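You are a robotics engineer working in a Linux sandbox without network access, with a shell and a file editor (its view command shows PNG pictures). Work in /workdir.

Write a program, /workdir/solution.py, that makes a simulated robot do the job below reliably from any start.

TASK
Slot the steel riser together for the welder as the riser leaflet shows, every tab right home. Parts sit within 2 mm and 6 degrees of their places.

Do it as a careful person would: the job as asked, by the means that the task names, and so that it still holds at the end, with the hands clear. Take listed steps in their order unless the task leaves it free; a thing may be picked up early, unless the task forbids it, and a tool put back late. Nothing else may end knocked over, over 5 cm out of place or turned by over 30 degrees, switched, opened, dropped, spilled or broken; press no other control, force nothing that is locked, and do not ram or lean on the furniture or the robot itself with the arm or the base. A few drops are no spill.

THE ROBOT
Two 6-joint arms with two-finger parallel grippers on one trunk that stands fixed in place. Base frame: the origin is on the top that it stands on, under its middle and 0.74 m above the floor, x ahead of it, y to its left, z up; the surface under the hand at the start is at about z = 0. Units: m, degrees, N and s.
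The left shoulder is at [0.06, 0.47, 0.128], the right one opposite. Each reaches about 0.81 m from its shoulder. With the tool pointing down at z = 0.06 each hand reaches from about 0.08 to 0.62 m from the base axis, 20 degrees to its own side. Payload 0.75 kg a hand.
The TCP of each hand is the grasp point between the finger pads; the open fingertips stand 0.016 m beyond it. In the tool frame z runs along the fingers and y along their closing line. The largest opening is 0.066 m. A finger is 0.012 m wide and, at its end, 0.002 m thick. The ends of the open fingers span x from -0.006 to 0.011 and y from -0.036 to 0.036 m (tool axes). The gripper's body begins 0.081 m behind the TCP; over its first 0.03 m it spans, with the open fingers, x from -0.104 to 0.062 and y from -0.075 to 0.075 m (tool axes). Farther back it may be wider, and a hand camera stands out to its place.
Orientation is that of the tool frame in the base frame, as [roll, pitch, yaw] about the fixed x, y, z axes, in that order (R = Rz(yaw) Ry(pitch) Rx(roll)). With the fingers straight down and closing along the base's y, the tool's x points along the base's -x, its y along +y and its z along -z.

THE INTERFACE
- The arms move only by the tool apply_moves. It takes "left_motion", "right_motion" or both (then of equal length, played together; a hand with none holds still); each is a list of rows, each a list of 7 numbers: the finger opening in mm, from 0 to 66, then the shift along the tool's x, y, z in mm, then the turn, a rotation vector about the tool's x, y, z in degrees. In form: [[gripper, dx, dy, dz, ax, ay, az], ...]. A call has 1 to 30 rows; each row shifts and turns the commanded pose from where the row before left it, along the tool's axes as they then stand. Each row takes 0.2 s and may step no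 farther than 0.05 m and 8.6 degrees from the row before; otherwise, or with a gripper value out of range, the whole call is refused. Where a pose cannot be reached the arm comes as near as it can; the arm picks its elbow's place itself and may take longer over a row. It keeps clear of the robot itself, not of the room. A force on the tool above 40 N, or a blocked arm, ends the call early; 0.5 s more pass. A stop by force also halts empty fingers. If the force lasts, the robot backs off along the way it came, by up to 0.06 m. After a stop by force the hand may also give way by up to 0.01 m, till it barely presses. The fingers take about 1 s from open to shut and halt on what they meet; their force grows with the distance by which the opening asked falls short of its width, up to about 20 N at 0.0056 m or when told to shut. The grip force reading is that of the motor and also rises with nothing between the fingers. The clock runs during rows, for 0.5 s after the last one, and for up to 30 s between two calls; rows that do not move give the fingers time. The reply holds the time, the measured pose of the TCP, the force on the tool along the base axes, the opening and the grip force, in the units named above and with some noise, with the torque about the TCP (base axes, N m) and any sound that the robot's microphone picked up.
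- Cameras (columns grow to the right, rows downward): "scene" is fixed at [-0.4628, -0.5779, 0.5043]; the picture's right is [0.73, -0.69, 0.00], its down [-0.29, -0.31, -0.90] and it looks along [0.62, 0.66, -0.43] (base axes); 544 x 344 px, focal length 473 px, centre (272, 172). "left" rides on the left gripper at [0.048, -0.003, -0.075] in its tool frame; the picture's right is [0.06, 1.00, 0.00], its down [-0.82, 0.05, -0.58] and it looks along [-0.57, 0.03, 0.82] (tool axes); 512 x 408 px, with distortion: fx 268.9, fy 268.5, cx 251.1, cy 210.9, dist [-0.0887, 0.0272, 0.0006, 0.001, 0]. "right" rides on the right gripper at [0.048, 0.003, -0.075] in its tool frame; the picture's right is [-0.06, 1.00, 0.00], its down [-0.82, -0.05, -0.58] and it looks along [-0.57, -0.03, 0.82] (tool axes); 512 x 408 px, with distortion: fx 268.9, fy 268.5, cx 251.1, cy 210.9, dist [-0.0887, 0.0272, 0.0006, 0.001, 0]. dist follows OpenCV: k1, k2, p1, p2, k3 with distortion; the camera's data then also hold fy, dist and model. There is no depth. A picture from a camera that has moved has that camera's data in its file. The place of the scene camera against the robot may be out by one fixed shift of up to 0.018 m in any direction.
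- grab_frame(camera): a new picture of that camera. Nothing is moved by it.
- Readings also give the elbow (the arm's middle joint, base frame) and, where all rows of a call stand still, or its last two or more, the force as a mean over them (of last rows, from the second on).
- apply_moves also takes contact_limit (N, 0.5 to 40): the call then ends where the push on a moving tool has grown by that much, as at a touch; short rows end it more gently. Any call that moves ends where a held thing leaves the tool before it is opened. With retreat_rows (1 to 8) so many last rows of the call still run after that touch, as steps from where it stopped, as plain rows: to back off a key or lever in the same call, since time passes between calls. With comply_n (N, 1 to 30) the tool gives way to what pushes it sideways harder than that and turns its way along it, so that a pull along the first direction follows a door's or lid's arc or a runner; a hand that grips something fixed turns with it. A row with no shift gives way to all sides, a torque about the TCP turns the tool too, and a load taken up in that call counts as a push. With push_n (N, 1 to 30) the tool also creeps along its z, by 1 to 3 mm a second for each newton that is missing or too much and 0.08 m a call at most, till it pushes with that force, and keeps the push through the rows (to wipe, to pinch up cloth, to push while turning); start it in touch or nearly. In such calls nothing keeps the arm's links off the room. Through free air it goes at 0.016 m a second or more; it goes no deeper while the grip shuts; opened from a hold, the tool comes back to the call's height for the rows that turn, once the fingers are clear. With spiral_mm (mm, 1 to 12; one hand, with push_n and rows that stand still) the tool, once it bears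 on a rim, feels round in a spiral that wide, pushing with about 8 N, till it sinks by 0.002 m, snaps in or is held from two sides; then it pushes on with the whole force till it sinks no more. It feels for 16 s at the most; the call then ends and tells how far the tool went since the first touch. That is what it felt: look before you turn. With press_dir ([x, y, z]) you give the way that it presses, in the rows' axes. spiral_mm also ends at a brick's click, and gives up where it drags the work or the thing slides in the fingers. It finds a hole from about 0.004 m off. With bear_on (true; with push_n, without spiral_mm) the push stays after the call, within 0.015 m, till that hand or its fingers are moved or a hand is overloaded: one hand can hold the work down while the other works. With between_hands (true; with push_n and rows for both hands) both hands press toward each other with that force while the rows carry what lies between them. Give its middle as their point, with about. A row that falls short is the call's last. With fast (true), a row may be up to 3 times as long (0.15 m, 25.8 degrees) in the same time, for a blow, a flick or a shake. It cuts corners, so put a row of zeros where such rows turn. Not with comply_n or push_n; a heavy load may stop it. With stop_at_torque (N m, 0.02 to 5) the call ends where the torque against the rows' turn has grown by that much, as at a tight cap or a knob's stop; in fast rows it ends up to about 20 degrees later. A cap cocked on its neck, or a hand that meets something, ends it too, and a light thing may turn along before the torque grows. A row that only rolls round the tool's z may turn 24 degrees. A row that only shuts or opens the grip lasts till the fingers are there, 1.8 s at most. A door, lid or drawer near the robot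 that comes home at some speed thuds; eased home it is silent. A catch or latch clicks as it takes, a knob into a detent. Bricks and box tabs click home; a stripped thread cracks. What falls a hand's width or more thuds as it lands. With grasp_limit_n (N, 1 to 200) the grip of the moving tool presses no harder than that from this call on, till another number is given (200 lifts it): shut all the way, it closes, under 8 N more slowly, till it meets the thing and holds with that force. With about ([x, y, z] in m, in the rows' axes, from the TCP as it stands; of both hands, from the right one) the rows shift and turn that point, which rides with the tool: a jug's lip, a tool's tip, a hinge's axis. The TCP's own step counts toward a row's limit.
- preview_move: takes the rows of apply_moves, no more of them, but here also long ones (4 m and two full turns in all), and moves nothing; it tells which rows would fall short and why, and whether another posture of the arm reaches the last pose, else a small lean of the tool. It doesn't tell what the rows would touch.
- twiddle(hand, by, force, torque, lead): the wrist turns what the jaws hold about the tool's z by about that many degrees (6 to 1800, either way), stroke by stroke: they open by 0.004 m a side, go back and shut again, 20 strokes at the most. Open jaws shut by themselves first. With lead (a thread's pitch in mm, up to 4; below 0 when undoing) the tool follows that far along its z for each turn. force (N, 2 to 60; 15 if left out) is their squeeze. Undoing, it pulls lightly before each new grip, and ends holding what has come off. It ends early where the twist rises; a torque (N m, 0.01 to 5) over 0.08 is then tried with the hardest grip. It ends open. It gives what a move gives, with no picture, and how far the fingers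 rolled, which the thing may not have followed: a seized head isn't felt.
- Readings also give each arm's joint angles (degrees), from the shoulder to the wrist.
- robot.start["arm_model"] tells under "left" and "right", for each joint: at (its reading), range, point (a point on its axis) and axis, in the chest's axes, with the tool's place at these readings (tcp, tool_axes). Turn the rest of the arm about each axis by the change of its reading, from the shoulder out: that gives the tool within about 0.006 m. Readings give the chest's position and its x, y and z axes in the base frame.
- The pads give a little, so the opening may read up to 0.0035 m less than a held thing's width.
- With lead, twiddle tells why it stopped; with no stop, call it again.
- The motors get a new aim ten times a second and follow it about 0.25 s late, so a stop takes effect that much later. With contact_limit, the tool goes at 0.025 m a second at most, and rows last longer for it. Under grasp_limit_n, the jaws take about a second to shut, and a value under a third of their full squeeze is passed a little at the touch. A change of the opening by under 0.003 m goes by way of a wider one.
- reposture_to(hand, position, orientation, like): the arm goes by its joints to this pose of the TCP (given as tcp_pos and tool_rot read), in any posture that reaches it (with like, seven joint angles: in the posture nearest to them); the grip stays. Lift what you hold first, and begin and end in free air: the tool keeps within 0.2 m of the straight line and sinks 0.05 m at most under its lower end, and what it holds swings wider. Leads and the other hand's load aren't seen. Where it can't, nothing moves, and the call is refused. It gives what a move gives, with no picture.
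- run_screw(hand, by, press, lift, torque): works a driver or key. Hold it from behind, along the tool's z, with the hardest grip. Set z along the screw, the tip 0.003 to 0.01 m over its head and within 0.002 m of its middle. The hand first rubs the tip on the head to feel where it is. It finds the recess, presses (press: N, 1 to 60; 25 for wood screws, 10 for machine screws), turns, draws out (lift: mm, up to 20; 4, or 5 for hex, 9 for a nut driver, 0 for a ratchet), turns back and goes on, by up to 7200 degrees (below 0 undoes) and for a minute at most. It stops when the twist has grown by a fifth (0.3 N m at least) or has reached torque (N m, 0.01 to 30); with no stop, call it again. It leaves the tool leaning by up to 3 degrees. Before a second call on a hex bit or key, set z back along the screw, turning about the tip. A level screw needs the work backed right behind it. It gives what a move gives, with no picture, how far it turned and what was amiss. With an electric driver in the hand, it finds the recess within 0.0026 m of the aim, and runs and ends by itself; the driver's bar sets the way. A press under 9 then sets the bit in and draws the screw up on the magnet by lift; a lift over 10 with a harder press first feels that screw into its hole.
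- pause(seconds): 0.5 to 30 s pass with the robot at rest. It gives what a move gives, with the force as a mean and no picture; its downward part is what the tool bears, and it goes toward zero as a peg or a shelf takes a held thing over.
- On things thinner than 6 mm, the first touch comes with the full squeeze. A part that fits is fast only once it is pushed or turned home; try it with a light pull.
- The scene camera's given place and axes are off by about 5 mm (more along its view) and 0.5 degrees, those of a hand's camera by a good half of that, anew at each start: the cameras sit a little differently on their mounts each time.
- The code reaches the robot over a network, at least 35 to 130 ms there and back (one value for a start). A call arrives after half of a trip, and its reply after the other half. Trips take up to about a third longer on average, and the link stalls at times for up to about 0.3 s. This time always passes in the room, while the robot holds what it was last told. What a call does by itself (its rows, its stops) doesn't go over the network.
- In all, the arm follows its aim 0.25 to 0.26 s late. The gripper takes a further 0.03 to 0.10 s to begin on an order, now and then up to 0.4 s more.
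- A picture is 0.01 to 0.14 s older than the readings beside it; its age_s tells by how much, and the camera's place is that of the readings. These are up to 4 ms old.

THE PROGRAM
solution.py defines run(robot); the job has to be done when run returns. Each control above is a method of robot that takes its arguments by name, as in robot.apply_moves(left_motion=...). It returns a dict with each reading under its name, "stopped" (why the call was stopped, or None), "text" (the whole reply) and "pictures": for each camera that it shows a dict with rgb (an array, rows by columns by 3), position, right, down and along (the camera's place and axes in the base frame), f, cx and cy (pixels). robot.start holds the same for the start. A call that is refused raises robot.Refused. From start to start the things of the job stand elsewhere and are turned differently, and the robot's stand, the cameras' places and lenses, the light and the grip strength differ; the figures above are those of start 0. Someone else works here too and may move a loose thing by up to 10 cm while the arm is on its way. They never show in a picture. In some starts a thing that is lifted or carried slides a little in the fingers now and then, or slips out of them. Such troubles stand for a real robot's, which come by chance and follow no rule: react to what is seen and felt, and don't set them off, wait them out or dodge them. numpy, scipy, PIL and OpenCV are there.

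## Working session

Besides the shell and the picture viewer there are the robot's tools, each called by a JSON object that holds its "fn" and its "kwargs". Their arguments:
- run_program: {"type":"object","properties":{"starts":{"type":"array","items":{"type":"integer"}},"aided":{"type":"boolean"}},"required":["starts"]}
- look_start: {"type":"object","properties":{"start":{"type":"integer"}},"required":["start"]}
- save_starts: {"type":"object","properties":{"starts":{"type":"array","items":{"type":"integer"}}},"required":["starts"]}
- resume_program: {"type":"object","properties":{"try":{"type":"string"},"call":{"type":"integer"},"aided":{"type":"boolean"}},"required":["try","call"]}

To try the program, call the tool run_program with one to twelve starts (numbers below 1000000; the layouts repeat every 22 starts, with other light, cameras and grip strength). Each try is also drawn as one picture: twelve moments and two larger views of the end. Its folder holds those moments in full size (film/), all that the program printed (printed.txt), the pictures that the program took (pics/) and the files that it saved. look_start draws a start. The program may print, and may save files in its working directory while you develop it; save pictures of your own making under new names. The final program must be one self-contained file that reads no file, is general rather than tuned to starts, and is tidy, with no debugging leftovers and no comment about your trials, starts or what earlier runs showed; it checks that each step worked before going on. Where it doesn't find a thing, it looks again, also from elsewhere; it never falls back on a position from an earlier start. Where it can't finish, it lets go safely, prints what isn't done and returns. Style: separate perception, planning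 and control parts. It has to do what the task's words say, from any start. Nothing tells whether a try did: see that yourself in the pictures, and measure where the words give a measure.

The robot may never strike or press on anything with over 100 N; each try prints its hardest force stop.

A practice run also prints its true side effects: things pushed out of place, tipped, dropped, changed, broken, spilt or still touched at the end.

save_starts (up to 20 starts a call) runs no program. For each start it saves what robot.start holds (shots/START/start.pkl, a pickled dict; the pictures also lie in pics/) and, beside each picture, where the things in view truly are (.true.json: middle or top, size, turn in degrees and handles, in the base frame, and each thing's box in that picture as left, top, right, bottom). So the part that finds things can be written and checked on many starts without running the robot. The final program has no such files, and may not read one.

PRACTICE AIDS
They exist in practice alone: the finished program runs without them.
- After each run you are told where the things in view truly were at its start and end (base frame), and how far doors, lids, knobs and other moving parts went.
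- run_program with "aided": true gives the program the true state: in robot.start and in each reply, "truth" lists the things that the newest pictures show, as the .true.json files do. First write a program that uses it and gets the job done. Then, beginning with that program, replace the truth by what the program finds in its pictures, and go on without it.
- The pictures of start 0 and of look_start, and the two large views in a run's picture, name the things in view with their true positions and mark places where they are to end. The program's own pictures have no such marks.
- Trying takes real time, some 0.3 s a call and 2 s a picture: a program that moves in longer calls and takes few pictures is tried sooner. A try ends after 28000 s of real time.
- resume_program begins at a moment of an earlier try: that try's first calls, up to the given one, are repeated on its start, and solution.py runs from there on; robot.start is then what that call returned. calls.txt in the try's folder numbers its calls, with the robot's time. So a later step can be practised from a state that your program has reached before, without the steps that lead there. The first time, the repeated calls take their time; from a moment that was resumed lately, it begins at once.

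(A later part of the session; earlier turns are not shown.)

```bash
cd /workdir && ls && wc -l src/*.py src_026/*.py && cat src/a_geometry.py src/b_solids.py src/c_parts.py
```

```text
cal.pkl
dry.py
e1.py
e2.py
edit.py
ev.py
ex3.py
ex4.py
ex5.py
ex6.py
ex7.py
ex8.py
ex9.py
ex_lib.py
exlib2.py
exlib3.py
exlib4.py
kin.py
m1.py
m10.py
m11.py
m12.py
m13.py
m14.py
m15.py
m16.py
m17.py
m18.py
m19.py
m2.py
m20.py
m21.py
m22.py
m23.py
m24.py
m3.py
m4.py
m5.py
m6.py
m7.py
m8.py
m9.py
mem.py
mem2.py
mont.py
n1.py
n10.py
n11.py
n12.py
n13.py
n14.py
n15.py
n16.py
n17.py
n18.py
n19.py
n2.py
n20.py
n21.py
n22.py
n3.py
n4.py
n5.py
n6.py
n7.py
n8.py
n9.py
pics
plot.py
runs
shots
show2.py
showlog.py
showlook.py
solution.py
src
src_013
src_021
src_026
start0
t1.py
tools.py
tools2.py
v
   111 src/a_geometry.py
   223 src/b_solids.py
   146 src/c_parts.py
   304 src/d_fitting.py
   136 src/e_kinematics.py
   385 src/f_bench.py
   313 src/g_planning.py
   238 src/h_control.py
   231 src/i_job.py
   110 src_026/a_geometry.py
   221 src_026/b_solids.py
   125 src_026/c_parts.py
   302 src_026/d_fitting.py
   136 src_026/e_kinematics.py
   307 src_026/f_bench.py
   276 src_026/g_planning.py
   238 src_026/h_control.py
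   231 src_026/i_job.py
  4033 total
import contextlib
import copy
import dataclasses
import functools
import itertools
import re

import cv2
import numpy as np
from scipy.optimize import linear_sum_assignment
from scipy.spatial import ConvexHull, KDTree
from scipy.spatial.transform import Rotation

# ======================================================================================
# Geometry. Lengths are in mm, poses are 4 x 4 matrices, twists are (mm, radians).
# ======================================================================================

DEG = np.pi / 180
UP = np.array([0.0, 0.0, 1.0])


def pose(position=(0, 0, 0), rotation=None):
    T = np.eye(4)
    T[:3, 3] = position
    if rotation is not None:
        T[:3, :3] = rotation
    return T


def shift(x=0.0, y=0.0, z=0.0):
    return pose((x, y, z))


def rotation_of(vector):
    return cv2.Rodrigues(np.asarray(vector, float))[0]


def vector_of(rotation):
    return Rotation.from_matrix(rotation[:3, :3]).as_rotvec()


def turn(axis, degrees):
    return pose(rotation=rotation_of(np.eye(3)["xyz".index(axis)] * degrees * DEG))


def inv(T):
    return pose(-T[:3, :3].T @ T[:3, 3], T[:3, :3].T)


def apply(T, points):
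    return np.asarray(points, float) @ T[:3, :3].T + T[:3, 3]


def from_twist(twist):
    return pose(twist[:3], rotation_of(twist[3:]))


def to_twist(T):
    return np.concatenate([T[:3, 3], vector_of(T)])


def adjoint(T):
    R, (x, y, z) = T[:3, :3], T[:3, 3]
    A = np.zeros((6, 6))
    A[:3, :3] = A[3:, 3:] = R
    A[:3, 3:] = np.array([[0, -z, y], [z, 0, -x], [-y, x, 0]]) @ R
    return A


def adjoint_points(points):
    """For each of some points of a body, how it moves with the body's twist."""
    return np.array([adjoint(pose(-point))[:3] for point in points])


def spread(mm, degrees):
    """Standard deviations of a twist; each argument is one number or three."""
    return np.concatenate([np.broadcast_to(mm, 3), np.broadcast_to(degrees, 3) * DEG]).astype(float)


def about(frame, sigma):
    """The covariance of a body's twist, given standard deviations in a frame that is fixed to it."""
    return adjoint(frame) @ np.diag(sigma**2) @ adjoint(frame).T


def unit(v):
    return v / np.maximum(np.linalg.norm(v, axis=-1, keepdims=True), 1e-12)


def wrap(degrees, period=360.0):
    return (degrees + period / 2) % period - period / 2


def heading(T):
    return np.degrees(np.arctan2(T[1, 0], T[0, 0]))


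def lean(T):
    """Angle in degrees between a pose's z axis and the vertical."""
    return np.degrees(np.arccos(np.clip(T[2, 2], -1, 1)))


def gap(A, B):
    """Distance (mm) and angle (degrees) between two poses."""
    twist = to_twist(inv(A) @ B)
    return np.linalg.norm(twist[:3]), np.linalg.norm(twist[3:]) / DEG


def blend(A, B, share):
    return pose(A[:3, 3] + share * (B[:3, 3] - A[:3, 3]), A[:3, :3] @ rotation_of(share * vector_of(inv(A) @ B)))


# ======================================================================================
# Solids: they give their edges as seen from an eye, and tell which sight lines they block.
# ======================================================================================

CELL = 0.25


def box_span(low, high, points, eye):
    """How far from each point its line to the eye enters a box, and how far it leaves it."""
    way = unit(eye - points)
    way[np.abs(way) < 1e-9] = 1e-9
    a, b = (low - points) / way, (high - points) / way
    return np.maximum(np.minimum(a, b).max(1), 0.6), np.minimum(np.maximum(a, b).min(1), np.linalg.norm(eye - points, axis=1))


class Solid:
    """A solid given by a bounding box and an inside test, both in its own frame."""

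    def __init__(self, low, high, frame):
        self.low, self.high = np.array(low, float), np.array(high, float)
        self.frame = np.eye(4) if frame is None else frame

    def blocks(self, points, eye):
        """Which of the points does the solid hide from the eye?"""
        back = inv(self.frame)
        points, eye = apply(back, points), apply(back, eye)
        first, last = box_span(self.low, self.high, points, eye)
        hidden = np.zeros(len(points), bool)
        k = np.flatnonzero(last > first)
        if len(k):
            t = first[k, None] + (last - first)[k, None] * np.linspace(0.01, 0.99, 20)
            hidden[k] = self.inside(points[k, None] + t[..., None] * unit(eye - points[k])[:, None]).any(1)
        return hidden

    def paint(self, loops):
        """Raster of a section (first loop solid, the others holes), a little undersize."""
        self.corner = loops[0].min(0) - 1
        size = np.ceil((loops[0].max(0) + 1 - self.corner) / CELL).astype(int)
        section = np.zeros(size[::-1], np.uint8)
        for i, loop in enumerate(loops):
            cv2.fillPoly(section, [np.round((loop - self.corner) / CELL * 16).astype(np.int32)], int(i == 0), shift=4)
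        self.section = cv2.erode(section, np.ones((3, 3), np.uint8)).astype(bool)

    def in_section(self, u, v):
        i = np.clip(np.round((v - self.corner[1]) / CELL).astype(int), 0, self.section.shape[0] - 1)
        j = np.clip(np.round((u - self.corner[0]) / CELL).astype(int), 0, self.section.shape[1] - 1)
        return self.section[i, j]

    def edges(self, eye):
        """Points on the edges that face the eye, their directions, and whether they are contours."""
        local = apply(inv(self.frame), eye)
        points, along, one, other = self.creases(local)
        sight = unit(local - points)
        a, b = (sight * one).sum(1), (sight * other).sum(1)
        keep = np.maximum(a, b) > 0.02
        contour = np.minimum(a, b) < 0.02
        return apply(self.frame, points[keep]), along[keep] @ self.frame[:3, :3].T, contour[keep]


def along_line(a, b, step, margin=0.8):
    length = np.linalg.norm(b - a)
    if length < 2 * margin + 0.2:
        return ((a + b) / 2)[None]
    count = max(1, int(round((length - 2 * margin) / step)))
    return a + (margin + (np.arange(count) + 0.5) / count * (length - 2 * margin))[:, None] * (b - a) / length


class Prism(Solid):
    """An outline in x and y, with holes, drawn out from z0 to z1. The holes' mouths may be bevelled."""

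    def __init__(self, outline, z0, z1, holes=(), frame=None, step=2.0, outline_step=None, bevel=0.0):
        loops = [np.array(loop, float) for loop in (outline, *holes)]
        super().__init__([*loops[0].min(0), z0 + 0.15], [*loops[0].max(0), z1 - 0.15], frame)
        self.paint(loops)
        self.hulls = [Hull(apply(self.frame, [(*corner, z) for corner in loops[0] for z in (z0, z1)]))]
        rows = []
        for i, loop in enumerate(loops):
            area = np.sum(loop[:, 0] * np.roll(loop[:, 1], -1) - loop[:, 1] * np.roll(loop[:, 0], -1))
            loop = loop if (area > 0) == (i == 0) else loop[::-1]
            ways = np.pad(unit(np.roll(loop, -1, 0) - loop), ((0, 0), (0, 1)))
            outward = np.cross(ways, UP)
            pitch = outline_step if i == 0 and outline_step else step
            for k, (a, b) in enumerate(zip(loop, np.roll(loop, -1, 0))):
                for z, face in ((z0, -UP), (z1, UP)):
                    wall, slope = outward[k], unit(outward[k] + face)
                    rims = [(-bevel * wall, slope, face), (-bevel * face, wall, slope)] if i and bevel else [(0, wall, face)]
                    rows += [(p + off, ways[k], *faces) for off, *faces in rims for p in along_line(np.append(a, z), np.append(b, z), pitch)]
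                if np.cross(ways[k - 1], ways[k])[2] > 0.4:
                    rows += [(p, UP, outward[k - 1], outward[k]) for p in along_line(np.append(a, z0), np.append(a, z1), step)]
        self.rows = [np.array(column) for column in zip(*rows)]

    def inside(self, p):
        return self.in_section(p[..., 0], p[..., 1])

    def creases(self, eye):
        return self.rows


class Turned(Solid):
    """A profile of (radius, z), running anticlockwise, turned about the z axis."""

    def __init__(self, profile, frame=None, step=1.5):
        self.profile = profile = np.array(profile, float)
        radius = profile[:, 0].max()
        super().__init__([-radius, -radius, profile[:, 1].min()], [radius, radius, profile[:, 1].max()], frame)
        self.paint([np.where(profile == [0, np.inf], -1.0, profile)])
        self.hulls = [Hull(apply(self.frame, [(*corner, z) for r, z in profile for corner in circle(0, 0, 2 * r, 10)]))]
        self.step = step
        ways = unit(np.roll(profile, -1, 0) - profile)
        self.outward = np.stack([ways[:, 1], -ways[:, 0]], 1)
        rows = []
        for k, (r, z) in enumerate(profile):
            if r > 0.5 and ways[k - 1, 0] * ways[k, 1] - ways[k - 1, 1] * ways[k, 0] > 0.25:
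                for angle in np.linspace(0, 2 * np.pi, int(2 * np.pi * r / step), endpoint=False):
                    out = np.array([np.cos(angle), np.sin(angle), 0])
                    faces = [n[0] * out + n[1] * UP for n in (self.outward[k - 1], self.outward[k])]
                    rows.append((r * out + z * UP, np.cross(UP, out), *faces))
        self.rows = [np.array(column) for column in zip(*rows)]

    def inside(self, p):
        return self.in_section(np.hypot(p[..., 0], p[..., 1]), p[..., 2])

    def creases(self, eye):
        rows = []
        bearing, distance = np.arctan2(eye[1], eye[0]), max(np.hypot(eye[0], eye[1]), 1e-6)
        for a, b, (nr, nz) in zip(self.profile, np.roll(self.profile, -1, 0), self.outward):
            cosine = (a[0] * nr + (a[1] - eye[2]) * nz) / (distance * nr) if nr > 0.3 else 2
            for angle in bearing + np.array([-1, 1]) * np.arccos(cosine) if abs(cosine) < 1 else ():
                out = np.array([np.cos(angle), np.sin(angle), 0])
                start, end = a[0] * out + a[1] * UP, b[0] * out + b[1] * UP
                rows += [(p, unit(end - start), unit(eye - p), unit(p - eye)) for p in along_line(start, end, self.step)]
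        if not rows:
            return self.rows
        return [np.concatenate([fixed, np.array(new)]) for fixed, new in zip(self.rows, zip(*rows))]


class Hull:
    """A convex body that hides things and must be kept clear of."""

    def __init__(self, corners):
        hull = ConvexHull(np.array(corners, float))
        self.corners, self.faces = hull.points[hull.vertices], hull.points[hull.simplices]
        self.planes = np.unique(hull.equations.round(6), axis=0)
        self.hulls = [self]

    def blocks(self, points, eye):
        height = points @ self.planes[:, :3].T + self.planes[:, 3]
        slope = (eye - points) @ self.planes[:, :3].T
        slope[np.abs(slope) < 1e-9] = 1e-9
        t = -height / slope
        first = np.maximum(np.where(slope < 0, t, -np.inf).max(1), 0)
        last = np.minimum(np.where(slope > 0, t, np.inf).min(1), 1)
        return last > first

    def distances(self, points):
        """At least how far the points are from the hull; below zero inside."""
        return (points @ self.planes[:, :3].T + self.planes[:, 3]).max(1)

    def skin(self, pitch):
        """Points spread over the surface."""
        points = []
        for face in self.faces:
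            count = int(np.linalg.norm(face - np.roll(face, 1, 0), axis=1).max() / pitch * 2) + 1
            shares = [(i, j, count - i - j) for i in range(count + 1) for j in range(count + 1 - i)]
            points.append(np.array(shares) @ face / count)
        points = np.concatenate(points)
        return np.concatenate([self.corners, points[np.unique(np.round(points / pitch), axis=0, return_index=True)[1]]])


class Shape:
    """A rigid thing made of solids or of other shapes."""

    def __init__(self, *solids, frame=None):
        self.solids = solids
        self.frame = np.eye(4) if frame is None else frame
        self.hulls = [hull if frame is None else Hull(apply(frame, hull.corners)) for solid in solids for hull in solid.hulls]
        corners = np.concatenate([hull.corners for hull in self.hulls])
        self.bounds = corners.min(0), corners.max(0)

    def edges(self, eye):
        local = apply(inv(self.frame), eye)
        points, along, contour = (np.concatenate(column) for column in zip(*(solid.edges(local) for solid in self.solids)))
        return apply(self.frame, points), along @ self.frame[:3, :3].T, contour

    def blocks(self, points, eye):
        back = inv(self.frame)
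        hidden = np.zeros(len(points), bool)
        near = np.flatnonzero(np.greater(*box_span(*self.bounds, points, eye)[::-1]))
        for solid in self.solids if len(near) else ():
            hidden[near] |= solid.blocks(apply(back, points[near]), apply(back, eye))
        return hidden


def rectangle(x, y, width, height):
    return [(x + i * width / 2, y + j * height / 2) for i, j in ((-1, -1), (1, -1), (1, 1), (-1, 1))]


def circle(x, y, diameter, count=24):
    angles = np.linspace(0, 2 * np.pi, count, endpoint=False)
    return np.stack([np.cos(angles), np.sin(angles)], 1) * diameter / 2 / np.cos(np.pi / count) + (x, y)


def rounded(width, height, radius):
    angles = [(q, (q + share) * np.pi / 2) for q in range(4) for share in np.linspace(0, 1, 5)]
    centres = np.array([(1, 1), (-1, 1), (-1, -1), (1, -1)]) * (width / 2 - radius, height / 2 - radius)
    return [centres[q] + radius * np.array([np.cos(a), np.sin(a)]) for q, a in angles]


def mirrored(half):
    """A whole outline from its half on the side of positive x."""
    return list(half) + [(-x, y) for x, y in half[::-1] if x > 0]


def block(x, y, width, depth, z0, z1, holes=(), step=3.0):
    return Prism(rectangle(x, y, width, depth), z0, z1, holes, step=step)


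def rod(start, end, radius):
    start, end = np.array(start, float), np.array(end, float)
    across = np.linalg.svd((end - start)[None])[2][1:]
    return Hull([centre + corner @ across for centre in (start, end) for corner in circle(0, 0, 2 * radius, 10)])


# ======================================================================================
# The kit, as drawn on the leaflet and measured on the parts. A part's origin is the middle
# of the face or shoulder that it sits on; flat parts stand in their own x-z plane.
# ======================================================================================


def plate(outline, holes=(), pieces=()):
    """A flat part; convex pieces may stand for it where clearance is reckoned."""
    prism = Prism(outline, -3, 3, holes, turn("x", 90), 1.6)
    prism.hulls = [Hull([(x, y, z) for x, z in piece for y in (-3, 3)]) for piece in pieces] or prism.hulls
    return Shape(prism)


def tab(x, width):
    half = [(width / 2, 0), (width / 2, -9.2), (width / 2 - 1.3, -10.5)]
    return [(x - u, z) for u, z in half] + [(x + u, z) for u, z in half[::-1]]


def collar(bore, spigot, radius, height):
    return Shape(Turned([(bore, -spigot), (6.5, -spigot), (8, 1.5 - spigot), (8, 0), (radius, 0), (radius, height),
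                         (bore + 1, height), (bore, height - 1)]))


SOLE = Shape(Prism(rounded(190, 128, 8), -12, 0, outline_step=4, holes=[
    *(rectangle(x, y, 15.3, 7.3) for x in (-13, 13) for y in (-17, 17)),
    *(rectangle(0, y, 7.3, 19.3) for y in (-36, 36)),
    *(rectangle(x, y, 7.3, 17.3) for x in (-30, 30) for y in (-38, 38)),
    *(circle(x, 0, 17.2) for x in (-74, 74))]))
SOLE_TOP = 12.0

BUSH = collar(5.1, 10, 13, 12)
BOSS = collar(4.9, 8, 15, 20)
PILOT = Shape(Turned([(0, -11), (3.4, -11), (4.5, -9.9), (4.5, 0), (9, 0), (9, 10), (5, 10), (5, 18.5), (1.3, 28), (0, 28)], step=1.2))
GUSSET = plate([(-15, 0), *tab(0, 18), (15, 0), (15, 12), (-4.5, 46), (-15, 46)])
CHEEK = plate(mirrored([*tab(13, 14), (54, 0), (54, 60), (50, 60), (50, 67.5), (48.7, 69), (41.3, 69), (40, 67.5), (40, 60),
                        (36.1, 60), (33.6, 56), (33.6, 30), (26.4, 30), (26.4, 56), (23.9, 60)]), [circle(0, 32, 24)],
              [mirrored([(20, -10.5), (54, 0), (54, 60)]), rectangle(-45, 64.5, 10, 9), rectangle(45, 64.5, 10, 9)])
WEB = plate(mirrored([(10.9, 0), (13.4, 5), (13.4, 30.5), (20.6, 30.5), (20.6, 5), (23.1, 0), *tab(38, 16), (52, 0), (52, 14), (28, 60)]))
TOP = Shape(Prism(rounded(119.6, 55.6, 5.5), 0, 8, outline_step=2.5, bevel=1, holes=[
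    circle(0, 0, 16.8), *(rectangle(x, y, 11.3, 7.1) for x in (-45, 45) for y in (-17.2, 17.2))]))

PLATE_RACK = Shape(block(0, 0, 170, 130, 0, 5), *(block(x + side, 0, 5, 110, 5, 16, step=7) for x in (-69, -23, 23, 69) for side in (-6.2, 6.2)))
BUSH_RACK = Shape(block(0, 0, 170, 190, 0, 5), block(0, -66, 170, 48, 5, 17, [circle(x, -66, 17.2, 16) for x in (-56, -4, 52)]),
                  block(52, 2, 40, 40, 5, 17, [circle(52, 2, 10, 12)]), *(block(x, 66, 8, 40, 5, 17, step=6) for x in (-38, 6)),
                  *(block(x + side, 2, 5, 36, 5, 16, step=6) for x in (-62, -16) for side in (-6.2, 6.2)))
LEAFLET = Shape(Prism(rectangle(0, 148, 420, 296), -3, 0, frame=turn("x", 63), step=10))


@dataclasses.dataclass(eq=False)
class Kind:
    """One kind of part: its look, where it goes, and how to hold it."""

    name: str
    shape: Shape
    mass: float
    turns: tuple  # the turns about its z axis that leave it the same
    seats: list  # in the sole plate's frame
    gates: tuple  # the heights over its seat at which it has to enter something
    width: float  # across the pads
    grips: tuple  # points (x, z) between the pads, the usual one first
    depth: float  # how far the fingertips reach past such a point
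    rolls: tuple  # the turns about its x axis with which it may lie or lean after a fall
    edges: tuple = ()  # height, width and finger opening where it can be taken by two edges once it has fallen over
    rests_on: "Kind" = None  # what locates it, if not the sole plate
    inward: float = 0.0  # how far toward the middle it keeps while it passes its neighbours

    def __post_init__(self):
        self.round = len(self.turns) > 2
        self.spins = (0,) if len(self.turns) > 1 else (0, 180)
        self.height = self.shape.bounds[1][2]
        self.middle = self.grips[0][1] * UP if self.round else np.mean(self.shape.bounds, 0)
        self.skin = np.concatenate([hull.skin(8) for hull in self.shape.hulls])

    def at_rest(self, attitude):
        """Its pose on a level at the origin when it is turned as in some pose."""
        centred = pose(rotation=attitude[:3, :3]) @ shift(*-self.middle)
        lying = self.round and abs(attitude[2, 2]) < 0.01
        return shift(0, 0, self.width / 2 if lying else -apply(centred, self.skin)[:, 2].min()) @ centred

    def postures(self, roll, step=20):
        """Its poses on a level at the origin when it is tipped about its x axis and turned in steps."""
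        yaws = [0] if self.round and roll % 180 == 0 else range(0, 360, step)
        return [self.at_rest(turn("z", yaw) @ turn("x", roll)) for yaw in yaws]


ANY_TURN = tuple(range(0, 360, 15))
ACROSS = turn("z", 90)
TOPPLED = (30, 50, 70, 90, 105)

BUSHES = Kind("short bush", BUSH, 0.05, ANY_TURN, [shift(x) for x in (-74, 74)], gates=(10,),
              width=26, grips=((0, 9),), depth=7.3, rolls=(90, 180))
GUSSETS = Kind("gusset", GUSSET, 0.06, (0,), [turn("z", yaw) @ shift(36) for yaw in (90, -90)], gates=(10.5,),
               width=6, grips=((-6, 30),), depth=9, rolls=(*TOPPLED, *np.negative(TOPPLED)), edges=(10, 30, 42))
CHEEKS = Kind("cheek plate", CHEEK, 0.28, (0, 180), [shift(0, y) for y in (-17, 17)], gates=(10.5,),
              width=6, grips=((0, 54), (-16, 54), (16, 54)), depth=6, rolls=TOPPLED, edges=(42, 52.8, 56.2), inward=4.0)
WEBS = Kind("cross web", WEB, 0.22, (0, 180), [shift(x) @ ACROSS for x in (-30, 30)], gates=(60, 30, 10.5),
            width=6, grips=((-1.3, 55),), depth=6, rolls=TOPPLED, edges=(19, 26.8, 30.2))
TOPS = Kind("top plate", TOP, 0.39, (0, 180), [shift(0, 0, 60)], gates=(9,),
            width=56, grips=((0, 4), (0, 9)), depth=8, rolls=(0, 15, 35), rests_on=CHEEKS)
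BOSSES = Kind("tall boss", BOSS, 0.11, ANY_TURN, [shift(0, 0, 68)], gates=(8,),
              width=30, grips=((0, 13),), depth=9, rolls=(90, 180), rests_on=TOPS)
PILOTS = Kind("brass pilot", PILOT, 0.035, ANY_TURN, [shift(0, 0, 88)], gates=(11,),
              width=18, grips=((0, 7.5),), depth=5.8, rolls=(90,), rests_on=BOSSES)

LEAFLET_ORDER = (BUSHES, GUSSETS, CHEEKS, WEBS, TOPS, BOSSES, PILOTS)
ROUND_KINDS = [kind for kind in LEAFLET_ORDER if kind.round]

RACKS = {
    "plate rack": (PLATE_RACK, [(kind, shift(x, 0, 16) @ ACROSS) for kind, x in ((CHEEKS, -69), (CHEEKS, -23), (WEBS, 23), (WEBS, 69))]),
    "bush rack": (BUSH_RACK, [(GUSSETS, shift(x, 2, 16) @ ACROSS) for x in (-62, -16)] + [(TOPS, shift(-16, 66, 17))])}

# ======================================================================================
# The hand, in the tool frame.
# ======================================================================================

OPEN = 66.0
FINGERTIP = 16.0
PAD_MIDDLE = 3.0
PAD_HALF_WIDTH = 6.0
PADS = shift(PAD_MIDDLE, 0, FINGERTIP - 6)
FINGER_SECTIONS = ((FINGERTIP, -2.5, 9, 0, 2.5), (0, -9.2, 12.8, 0, 10), (-40, -26, 25, 3, 27), (-60, -32, 32, 4, 31))


def box_corners(x, y, z):
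    return np.array(list(itertools.product(x, y, z)), float)


@functools.lru_cache(None)
def fingers(opening):
    one = np.concatenate([box_corners((x0, x1), (opening / 2 + y0, opening / 2 + y1), (z,)) for z, x0, x1, y0, y1 in FINGER_SECTIONS])
    return Shape(Hull(one), Hull(one * (1, -1, 1)))


@functools.lru_cache(None)
def whole_hand(opening):
    """Fingers, carriages, rail, camera, bracket and wrist."""
    boxes = [((-33, 33), (-opening / 2 - 34, opening / 2 + 34), (-81, -58)), ((-36, 38), (-75, 75), (-111, -81)),
             ((35, 64), (-24, 24), (-115, -68)), ((-104, -30), (-26, 26), (-160, -85)), ((-40, 40), (-40, 40), (-225, -111))]
    return Shape(fingers(opening), *(Hull(box_corners(*box)) for box in boxes))


@functools.lru_cache(None)
def hand_skin(opening):
    return np.concatenate([hull.skin(5 if k < 2 else 16) for k, hull in enumerate(whole_hand(opening).hulls)])
```

```bash
cd /workdir && cat src/d_fitting.py src/e_*.py
```

```text
# ======================================================================================
# Perception: laying the edges of known shapes on the edges in pictures.
# ======================================================================================


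class Body:
    """Something with a pose, and with a shape if it can be seen."""

    def __init__(self, name, shape=None, at=None, halo=0.0):
        self.name, self.shape = name, shape
        self.halo = halo  # how much wider a berth it is given than other things
        self.pose = np.eye(4) if at is None else at

    def blocks(self, points, eye):
        back = inv(self.pose)
        return self.shape.blocks(apply(back, points), apply(back, eye))


class View:
    """A picture with its lens and the best known pose of its camera (x right, y down, z ahead)."""

    def __init__(self, picture):
        self.rgb = np.asarray(picture["rgb"])
        self.smooth = cv2.GaussianBlur(self.rgb.astype(np.float32), (0, 0), 0.6)
        self.focal = np.array([picture["f"], picture.get("fy", picture["f"])], float)
        self.centre = np.array([picture["cx"], picture["cy"]], float)
        self.dist = np.array(picture.get("dist", np.zeros(5)), float)
        self.size = np.array(self.rgb.shape[1::-1])
        axes = np.stack([picture[name] for name in ("right", "down", "along")], 1)
        self.pose = pose(np.array(picture["position"]) * 1000, Rotation.from_matrix(axes).as_matrix())
        self.clear = np.ones(self.rgb.shape[:2], bool)
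        self.screens, self.maps = [], {}

    @property
    def eye(self):
        return self.pose[:3, 3]

    def imagined(self, at):
        """The same camera in another pose, with nothing in front of it."""
        view = copy.copy(self)
        view.pose, view.screens = at, []
        return view

    def lens(self, x, y, z):
        z = np.maximum(z, 1.0)
        x, y = np.clip(x / z, -2, 2), np.clip(y / z, -2, 2)
        (k1, k2, p1, p2, k3), (fx, fy), (cx, cy) = self.dist.tolist(), self.focal.tolist(), self.centre.tolist()
        r2 = x * x + y * y
        gain = 1 + r2 * (k1 + r2 * (k2 + r2 * k3)) + 2 * p1 * y + 2 * p2 * x
        return (x * gain + p2 * r2) * fx + cx, (y * gain + p1 * r2) * fy + cy

    def pixels(self, local):
        return np.stack(self.lens(*np.moveaxis(local, -1, 0)), -1)

    def project(self, points):
        return self.pixels(apply(inv(self.pose), points))

    def frames(self, points, border=4):
        """Which points lie within the picture's frame?"""
        local = apply(inv(self.pose), points)
        px = self.pixels(local)
        return (local[:, 2] > 20) & np.all((px > border) & (px < self.size - 1 - border), axis=1)

    def shows(self, points, border=4):
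        """Which points lie in the picture and not behind a hand?"""
        shown = self.frames(points, border)
        for screen in self.screens:
            shown[shown] = ~screen.blocks(apply(inv(self.pose), points[shown]), np.zeros(3))
        return shown

    def screen_off(self, shape, at):
        """Take note of something in front of the camera, such as fingers."""
        self.screens.append(Body("screen", shape, inv(self.pose) @ at))

    def blank(self, shape, at):
        """Leave a shape's whole area out of searches."""
        clear, shares = self.clear.astype(np.uint8), np.linspace(0, 1, 12)[:, None, None, None]
        for hull in shape.hulls:
            local = apply(inv(self.pose) @ at, (shares * hull.faces + (1 - shares) * np.roll(hull.faces, 1, 1)).reshape(-1, 3))
            local = local[(local[:, 2] > 5) & (np.abs(local[:, :2]).max(1) < 1.6 * local[:, 2])]
            if len(local) > 2:
                cv2.fillConvexPoly(clear, cv2.convexHull(np.round(self.pixels(local)).astype(np.int32)), 0)
        self.clear, self.maps = clear.astype(bool), {}

    def discount(self, bodies, scenery):
        """Leave the edges of known bodies out of searches."""
        clear = self.clear.astype(np.uint8)
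        for body in bodies:
            points, along, _ = world_edges(self, [body], scenery, 5000)
            shown = self.frames(points, -10)
            ends = np.stack([self.project(points[shown] + reach * along[shown]) for reach in (-3, 3)], 1)
            cv2.polylines(clear, np.round(ends).astype(np.int32), False, 0, 4)
        self.clear, self.maps = clear.astype(bool), {}

    def colours(self, pixels):
        flat = np.asarray(pixels, np.float32).reshape(-1, pixels.shape[-2], 2)
        values = cv2.remap(self.smooth, flat, None, cv2.INTER_LINEAR, borderMode=cv2.BORDER_REPLICATE)
        return values.reshape(*pixels.shape[:-1], 3)

    def edge_maps(self, slack):
        """For eight directions, how much (in percent) each pixel speaks for an edge across it; with a blank border."""
        if slack not in self.maps:
            gx, gy = (cv2.Sobel(self.smooth, -1, i, 1 - i) / 8 for i in (1, 0))
            xx, yy, xy = (gx * gx).mean(2), (gy * gy).mean(2), (gx * gy).mean(2)
            strength = edge_strength(np.sqrt(xx + yy), self.smooth.mean(2)) * self.clear
            bearing = np.arctan2(2 * xy, xx - yy) / 2
            disc = cv2.getStructuringElement(cv2.MORPH_ELLIPSE, (2 * int(slack / 2) + 1,) * 2)
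            layers = [(strength * np.maximum(np.cos(2 * (bearing - k * np.pi / 8)), 0) ** 3).astype(np.float32) for k in range(8)]
            layers = np.stack([cv2.GaussianBlur(cv2.dilate(layer, disc), (0, 0), 0.4 * slack) for layer in layers])
            percent = np.round(100 * (layers - 0.5 * np.roll(layers, 4, 0) - 0.1) * self.clear)
            self.maps[slack] = np.pad(percent.astype(np.int8), ((0, 0), (1, 1), (1, 1)))
        return self.maps[slack]


def edge_strength(slope, brightness):
    """From 0 for grain to 1 for a plain edge."""
    ratio = (slope / (1.3 + 0.022 * brightness)) ** 2
    return ratio / (1 + ratio)


class Sighting:
    """The edges of one body that one view should show, and the picture edges near them."""

    STEP = 0.5

    def __init__(self, view, body, others):
        self.view, self.body = view, body
        points, along, contour = body.shape.edges(apply(inv(body.pose), view.eye))
        world = apply(body.pose, points)
        keep = np.flatnonzero(view.shows(world))
        for other in [body] + [other for other in others if other is not body]:
            if len(keep):
                keep = keep[~other.blocks(world[keep], view.eye)]
        self.points, self.contour = points[keep], contour[keep]
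        self.px = view.project(world[keep])
        run = view.project(apply(body.pose, self.points + along[keep])) - self.px
        self.run = unit(run)
        self.normal = self.run[:, ::-1] * (1, -1)
        self.weight = np.clip(np.linalg.norm(run, axis=1) / 1.2, 0, 1) * np.where(self.contour, 1.0, 0.7)
        pairs = KDTree(self.px).query_pairs(5, output_type="ndarray")
        i, j = np.concatenate([pairs, pairs[:, ::-1]]).T
        across, beyond = (np.abs(((self.px[j] - self.px[i]) * way[i]).sum(1)) for way in (self.normal, self.run))
        beside = (beyond < 3.5) & (across > 0.6) & (across < 3.5) & (np.abs((self.run[i] * self.run[j]).sum(1)) > 0.97)
        self.blurred = np.zeros(len(keep))  # how far off a parallel edge is that runs into this one
        np.maximum.at(self.blurred, i[beside], across[beside])

    def __len__(self):
        return len(self.points)

    def measure(self, reach):
        """Find the strongest picture edges within reach (pixels) across each model edge."""
        offsets = np.arange(-reach - 1.5, reach + 1.6, self.STEP)
        lines = self.px[:, None, None] + offsets[:, None] * self.normal[:, None, None] + np.array([-1.2, 0, 1.2])[:, None, None] * self.run[:, None, None]
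        profile = self.view.colours(lines).mean(1)
        slope = np.sqrt(((profile[:, 2:] - profile[:, :-2]) ** 2).mean(2)) / (2 * self.STEP)
        before, middle, after = slope[:, :-2], slope[:, 1:-1], slope[:, 2:]
        strength = edge_strength(middle, profile[:, 2:-2].mean(2)) * ((middle > before) & (middle >= after))
        place = offsets[2:-2] + self.STEP * np.clip((before - after) / np.minimum(2 * (before - 2 * middle + after), -1e-6), -0.5, 0.5)
        best = np.argsort(-strength, axis=1)[:, :4]
        self.found, self.strength = np.take_along_axis(place, best, 1), np.take_along_axis(strength, best, 1)

    def residuals(self, scale):
        """Distances to the likeliest picture edges, how well each is borne out, and the points in camera axes."""
        local = apply(inv(self.view.pose) @ self.body.pose, self.points)
        errors = ((self.view.pixels(local) - self.px) * self.normal).sum(1)[:, None] - self.found
        likelihood = self.strength * np.exp(-0.5 * errors**2 / (scale**2 + (self.blurred[:, None] / 2) ** 2))
        support = likelihood.max(1)
        share = likelihood / np.maximum(likelihood.sum(1, keepdims=True), 1e-9)
        return (errors * share).sum(1), support, local

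    def slopes(self, local):
        """How the residuals change with a twist of the camera and of the body."""
        scaled = self.normal * self.view.focal / local[:, 2:]
        gradient = np.hstack([scaled, -(scaled * local[:, :2]).sum(1, keepdims=True) / local[:, 2:]])
        turned = gradient @ (inv(self.view.pose) @ self.body.pose)[:3, :3]
        return -np.hstack([gradient, np.cross(local, gradient)]), np.hstack([turned, np.cross(self.points, turned)])

    def foreseen_doubt(self):
        """The covariance of the body's twist if the picture showed all of these edges."""
        slope = self.slopes(apply(inv(self.view.pose) @ self.body.pose, self.points))[1]
        slope *= (np.sqrt(self.weight) / np.hypot(Fit.EDGE_NOISE, self.blurred))[:, None]
        return np.linalg.inv(slope.T @ slope + np.diag(spread(3, 3) ** -2))


class Fit:
    """Least squares over the poses of cameras and bodies, from picture edges and from what was known before."""

    EDGE_NOISE = 0.9

    def __init__(self, free, scenery=()):
        self.free, self.scenery = list(free), list(scenery)
        self.pairs, self.ties = [], []

    def look(self, view, bodies):
        self.pairs += [(view, body) for body in bodies]
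        return self

    def tie(self, body, sigma, expected=None, to=None):
        """Hold a pose near what is expected (its present value by default), in the world or relative to another."""
        if expected is None:
            expected = body.pose.copy() if to is None else inv(to.pose) @ body.pose
        self.ties.append((body, to, expected, np.diag(1 / sigma) if sigma.ndim == 1 else np.linalg.cholesky(np.linalg.inv(sigma)).T))
        return self

    def add(self, residual, *terms):
        J = np.zeros((len(residual), 6 * len(self.free)))
        for owner, slope in terms:
            if owner in self.free:
                J[:, 6 * self.free.index(owner):][:, :6] += slope
        self.information += J.T @ J
        self.gradient += J.T @ residual

    def solve(self, reaches=(5, 3, 2)):
        for reach in reaches:
            self.sightings = [s for s in (Sighting(view, body, self.scenery) for view, body in self.pairs) if len(s)]
            for sighting in self.sightings:
                sighting.measure(reach)
            for scale in np.geomspace(0.6 * reach, max(0.25 * reach, 0.7), 7):
                self.step(scale)
        self.covariance = np.linalg.inv(self.information)
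        return self

    def step(self, scale):
        self.information, self.gradient = np.eye(6 * len(self.free)) * 1e-6, np.zeros(6 * len(self.free))
        for sighting in self.sightings:
            error, support, local = sighting.residuals(scale)
            noise = np.hypot(max(self.EDGE_NOISE, scale), sighting.blurred)
            weight = np.sqrt(support * sighting.weight) / noise
            of_camera, of_body = sighting.slopes(local)
            self.add(error * weight, (sighting.view, of_camera * weight[:, None]), (sighting.body, of_body * weight[:, None]))
        for body, to, expected, root in self.ties:
            relative = body.pose if to is None else inv(to.pose) @ body.pose
            off = inv(expected) @ relative
            slope = root @ np.block([[off[:3, :3], np.zeros((3, 3))], [np.zeros((3, 3)), np.eye(3)]])
            self.add(root @ to_twist(off), (body, slope), (to, -slope @ adjoint(inv(relative))))
        for owner, twist in zip(self.free, -np.linalg.solve(self.information, self.gradient).reshape(-1, 6)):
            owner.pose = owner.pose @ from_twist(twist)

    def doubt(self, owner):
        k = 6 * self.free.index(owner)
        return self.covariance[k:k + 6, k:k + 6]

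    def agreement(self, view=None, body=None):
        """The share of model edges borne out, and how many there are, for one view, one body or all."""
        chosen = [s for s in self.sightings if view in (None, s.view) and body in (None, s.body)]
        count = sum(s.weight.sum() for s in chosen)
        borne_out = sum((s.residuals(0.9)[1] * s.weight).sum() for s in chosen)
        return borne_out / max(count, 1.0), count


def scores(view, edges, poses, slack):
    """How well edges (points, directions, weights), moved by each of many poses, match a view; 0 if out of sight."""
    points, runs, weights = (np.asarray(column, np.float32) for column in edges)
    maps, result = view.edge_maps(slack), []
    for batch in np.array_split((inv(view.pose) @ poses).astype(np.float32), 1 + len(poses) * len(points) // 60000):
        x, y, z = (batch[:, :3, :3] @ points.T + batch[:, :3, 3:]).transpose(1, 0, 2)
        dx, dy, dz = (batch[:, :3, :3] @ runs.T).transpose(1, 0, 2)
        layer = (np.arctan2(dy * z - y * dz, dx * z - x * dz) * (8 / np.pi) + 12.5).astype(int) % 8
        column, row = (np.clip(values + 1.5, 0, size + 1).astype(int) for values, size in zip(view.lens(x, y, z), view.size))
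        result.append(maps[layer, row, column].astype(np.float32) @ weights)
    return np.concatenate(result) / max(weights.sum(), 1.0) / 100


def grid(*axes):
    """Poses for all combinations of (x, y, z, roll, pitch, yaw); each axis is 0 or (reach, step), in mm or degrees."""
    values = [np.arange(-round(a[0] / a[1]), round(a[0] / a[1]) + 1) * a[1] if a else [0.0] for a in axes]
    twists = np.stack(np.meshgrid(*values, indexing="ij"), -1).reshape(-1, 6)
    poses = np.tile(np.eye(4), (len(twists), 1, 1))
    poses[:, :3, 3] = twists[:, :3]
    poses[:, :3, :3] = Rotation.from_rotvec(twists[:, 3:] * DEG).as_matrix()
    return poses


def world_edges(view, bodies, scenery=(), most=200):
    """An even choice of the edges of some bodies that an eye can see, in the world: points, directions, weights."""
    rows = []
    for body in bodies:
        points, along, contour = body.shape.edges(apply(inv(body.pose), view.eye))
        rows.append((apply(body.pose, points), along @ body.pose[:3, :3].T, np.where(contour, 1.0, 0.7)))
    points, along, weights = (np.concatenate(column) for column in zip(*rows))
    keep = thinned(np.arange(len(points)), 2 * most)
    for other in dict.fromkeys([*bodies, *scenery]):
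        keep = keep[~other.blocks(points[keep], view.eye)]
    keep = thinned(keep, most)
    foreshortening = np.linalg.norm(np.cross(along[keep], unit(points[keep] - view.eye)), axis=1)
    return points[keep], along[keep], weights[keep] * foreshortening


def thinned(indices, most):
    return indices[np.linspace(0, len(indices) - 1, min(most, len(indices))).astype(int)]


def best_apart(poses, values, points, count, apart):
    """The best poses that place some points at least so many mm apart from one another."""
    order = np.argsort(-values)[:3000]
    placed = points @ poses[order, :3, :3].transpose(0, 2, 1) + poses[order, None, :3, 3]
    chosen, free = [], np.ones(len(order), bool)
    while free.any() and len(chosen) < count:
        k = free.argmax()
        chosen.append(poses[order[k]])
        free &= np.linalg.norm(placed - placed[k], axis=2).mean(1) > apart
    return chosen


# ======================================================================================
# Perception of the arms themselves: where a hand truly is when its motors give a reading.
# ======================================================================================


class Chain:
    """The joints of one arm as its motors see them."""

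    def __init__(self, model, chest):
        self.moving = [k for k, (low, high) in enumerate(model["range"]) if high > low]
        self.at = np.array(model["at"])[self.moving] * DEG
        self.limits = np.array(model["range"])[self.moving] * DEG
        self.points = np.array(model["point"])[self.moving] * 1000 + chest
        self.axes = unit(np.array(model["axis"])[self.moving])
        axes = Rotation.from_matrix(np.array(model["tool_axes"]).T).as_matrix()
        self.tool = pose(np.array(model["tcp"]) * 1000 + chest, axes)

    def layout(self, q):
        """The tool's pose, and a point on and the direction of each joint's axis."""
        T, points, axes = np.eye(4), [], []
        for point, axis, angle in zip(self.points, self.axes, q - self.at):
            R = rotation_of(axis * angle)
            T = T @ pose(point - R @ point, R)
            points.append(apply(T, point))
            axes.append(T[:3, :3] @ axis)
        return T @ self.tool, np.array(points), np.array(axes)

    def forward(self, q):
        return self.layout(q)[0]

    def jacobian(self, q):
        tool, points, axes = self.layout(q)
        return tool, np.vstack([(np.cross(axes, tool[:3, 3] - points) @ tool[:3, :3]).T, (axes @ tool[:3, :3]).T])

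    def inverse(self, T, seed):
        """Joint angles near the seed that give a pose, or None."""
        q = np.array(seed, float)
        for _ in range(40):
            tool, J = self.jacobian(q)
            step = np.linalg.lstsq(J, to_twist(inv(tool) @ T), rcond=None)[0]
            if np.abs(step).max() < 1e-5:
                return q + step
            q += step * min(1.0, 0.35 / np.abs(step).max())
        return None

    def posture(self, T):
        """The joint angles for a pose with the elbow up and the wrist unflipped, or None."""
        wrist = (T @ inv(self.tool) @ pose(self.points[4]))[:3, 3] - self.points[1]
        if np.linalg.norm(wrist) > np.linalg.norm(np.diff(self.points[[1, 2, 4]], axis=0), axis=1).sum() - 12:
            return None
        seed = np.array([0, 10, 70, 0, 90, 0]) * DEG
        ahead = self.layout(seed)[1][4] - self.points[1]
        seed[0] = self.axes[0, 2] * wrap((np.arctan2(wrist[1], wrist[0]) - np.arctan2(ahead[1], ahead[0])) / DEG) * DEG
        tool, J = self.jacobian(seed)
        seed[5] = J[5, 5] * heading(inv(tool) @ T) * DEG
        q = self.inverse(T, seed)
        return None if q is None else wrap(q, 2 * np.pi)

    def allows(self, q, margin=2 * DEG):
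        return q is not None and bool(np.all((q > self.limits[:, 0] + margin) & (q < self.limits[:, 1] - margin)))

    def gravity(self, q, load):
        """Rough torques (N m) of the links' weight and a load (kg) about the joints."""
        tool, points, axes = self.layout(q)
        centres = np.array([(points[1] + points[2]) / 2, (points[2] + points[4]) / 2, apply(tool, (5, 0, -110)), tool[:3, 3]])
        masses = np.array([0.8, 0.7, 0.9, load]) * (np.array([1, 2, 5, 5]) >= np.arange(6)[:, None])
        return 9.81e-3 * np.einsum("jm,jmk,jk->j", masses, np.cross(centres - points[:, None], -UP), axes)


class ArmModel:
    """A chain with its errors: joint zeros, sag under weight, the foot's place and the camera's seat."""

    SIGMA = np.concatenate([np.full(6, 3 * DEG), np.array([0.01, 0.1, 0.15, 0.5, 0.3, 0.01]) * DEG, [2.0, 2.0, 1.0], spread((2, 2, 4.5), 0.3)])

    def __init__(self, chain, mount):
        self.chain, self.mount = chain, mount
        self.errors = np.zeros(len(self.SIGMA))

    @property
    def seat(self):
        """The camera's pose in the tool frame."""
        return self.mount @ from_twist(self.errors[15:])

    def bend(self, q, load):
        return self.errors[:6] + self.errors[6:12] * self.chain.gravity(q, load)

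    def tool(self, q, load=0.0):
        return pose(self.errors[12:15]) @ self.chain.forward(q + self.bend(q, load))

    def camera(self, q, load=0.0):
        """The camera's pose and how its twist changes with the errors."""
        tool, J = self.chain.jacobian(q + self.bend(q, load))
        camera = pose(self.errors[12:15]) @ tool @ self.seat
        J = adjoint(inv(self.seat)) @ J
        return camera, np.hstack([J, J * self.chain.gravity(q, load), np.vstack([camera[:3, :3].T, np.zeros((3, 3))]), np.eye(6)])

    def reading_for(self, tool, seed=None, load=0.0):
        """The joint readings at which the tool truly has a pose, or None if it is out of reach."""
        tool = pose(-self.errors[12:15]) @ tool
        q = self.chain.posture(tool) if seed is None else self.chain.inverse(tool, seed)
        if q is not None:
            q = q - self.bend(q - self.errors[:6], load)
        return q if self.chain.allows(q) else None


class Calibration:
    """Fits both arms' errors and the sole plate's place to camera poses measured against that plate."""

    def __init__(self, models, sole):
        self.models, self.sole = list(models), sole
        self.records = []

    def add(self, model, q, load, camera, doubt):
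        root = np.linalg.cholesky(np.linalg.inv(doubt + np.diag(spread(0.25, 0.06) ** 2))).T
        self.records.append((model, q, load, inv(self.sole.pose) @ camera, root))

    def solve(self, move_sole=True):
        size = len(ArmModel.SIGMA)
        for _ in range(6):
            prior = 1 / np.concatenate([ArmModel.SIGMA] * len(self.models) + [[1e3, 1e3, 10] if move_sole else [1e-6] * 3])
            rows, residuals = [np.diag(prior)], [prior * np.concatenate([m.errors for m in self.models] + [np.zeros(3)])]
            for model, q, load, seen, root in self.records:
                camera, slope = model.camera(q, load)
                J = np.zeros((6, len(prior)))
                J[:, size * self.models.index(model):][:, :size] = slope
                J[:, -3:] = -adjoint(inv(seen))[:, [0, 1, 5]]
                residual = root @ to_twist(inv(self.sole.pose @ seen) @ camera)
                trust = (1 + residual @ residual / 40) ** -0.5
                rows.append(trust * root @ J)
                residuals.append(trust * residual)
            step = -np.linalg.lstsq(np.vstack(rows) / prior, np.concatenate(residuals), rcond=None)[0] / prior
            for k, model in enumerate(self.models):
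                model.errors += step[size * k:][:size]
            self.sole.pose = self.sole.pose @ shift(*step[-3:-1]) @ turn("z", step[-1] / DEG)
```

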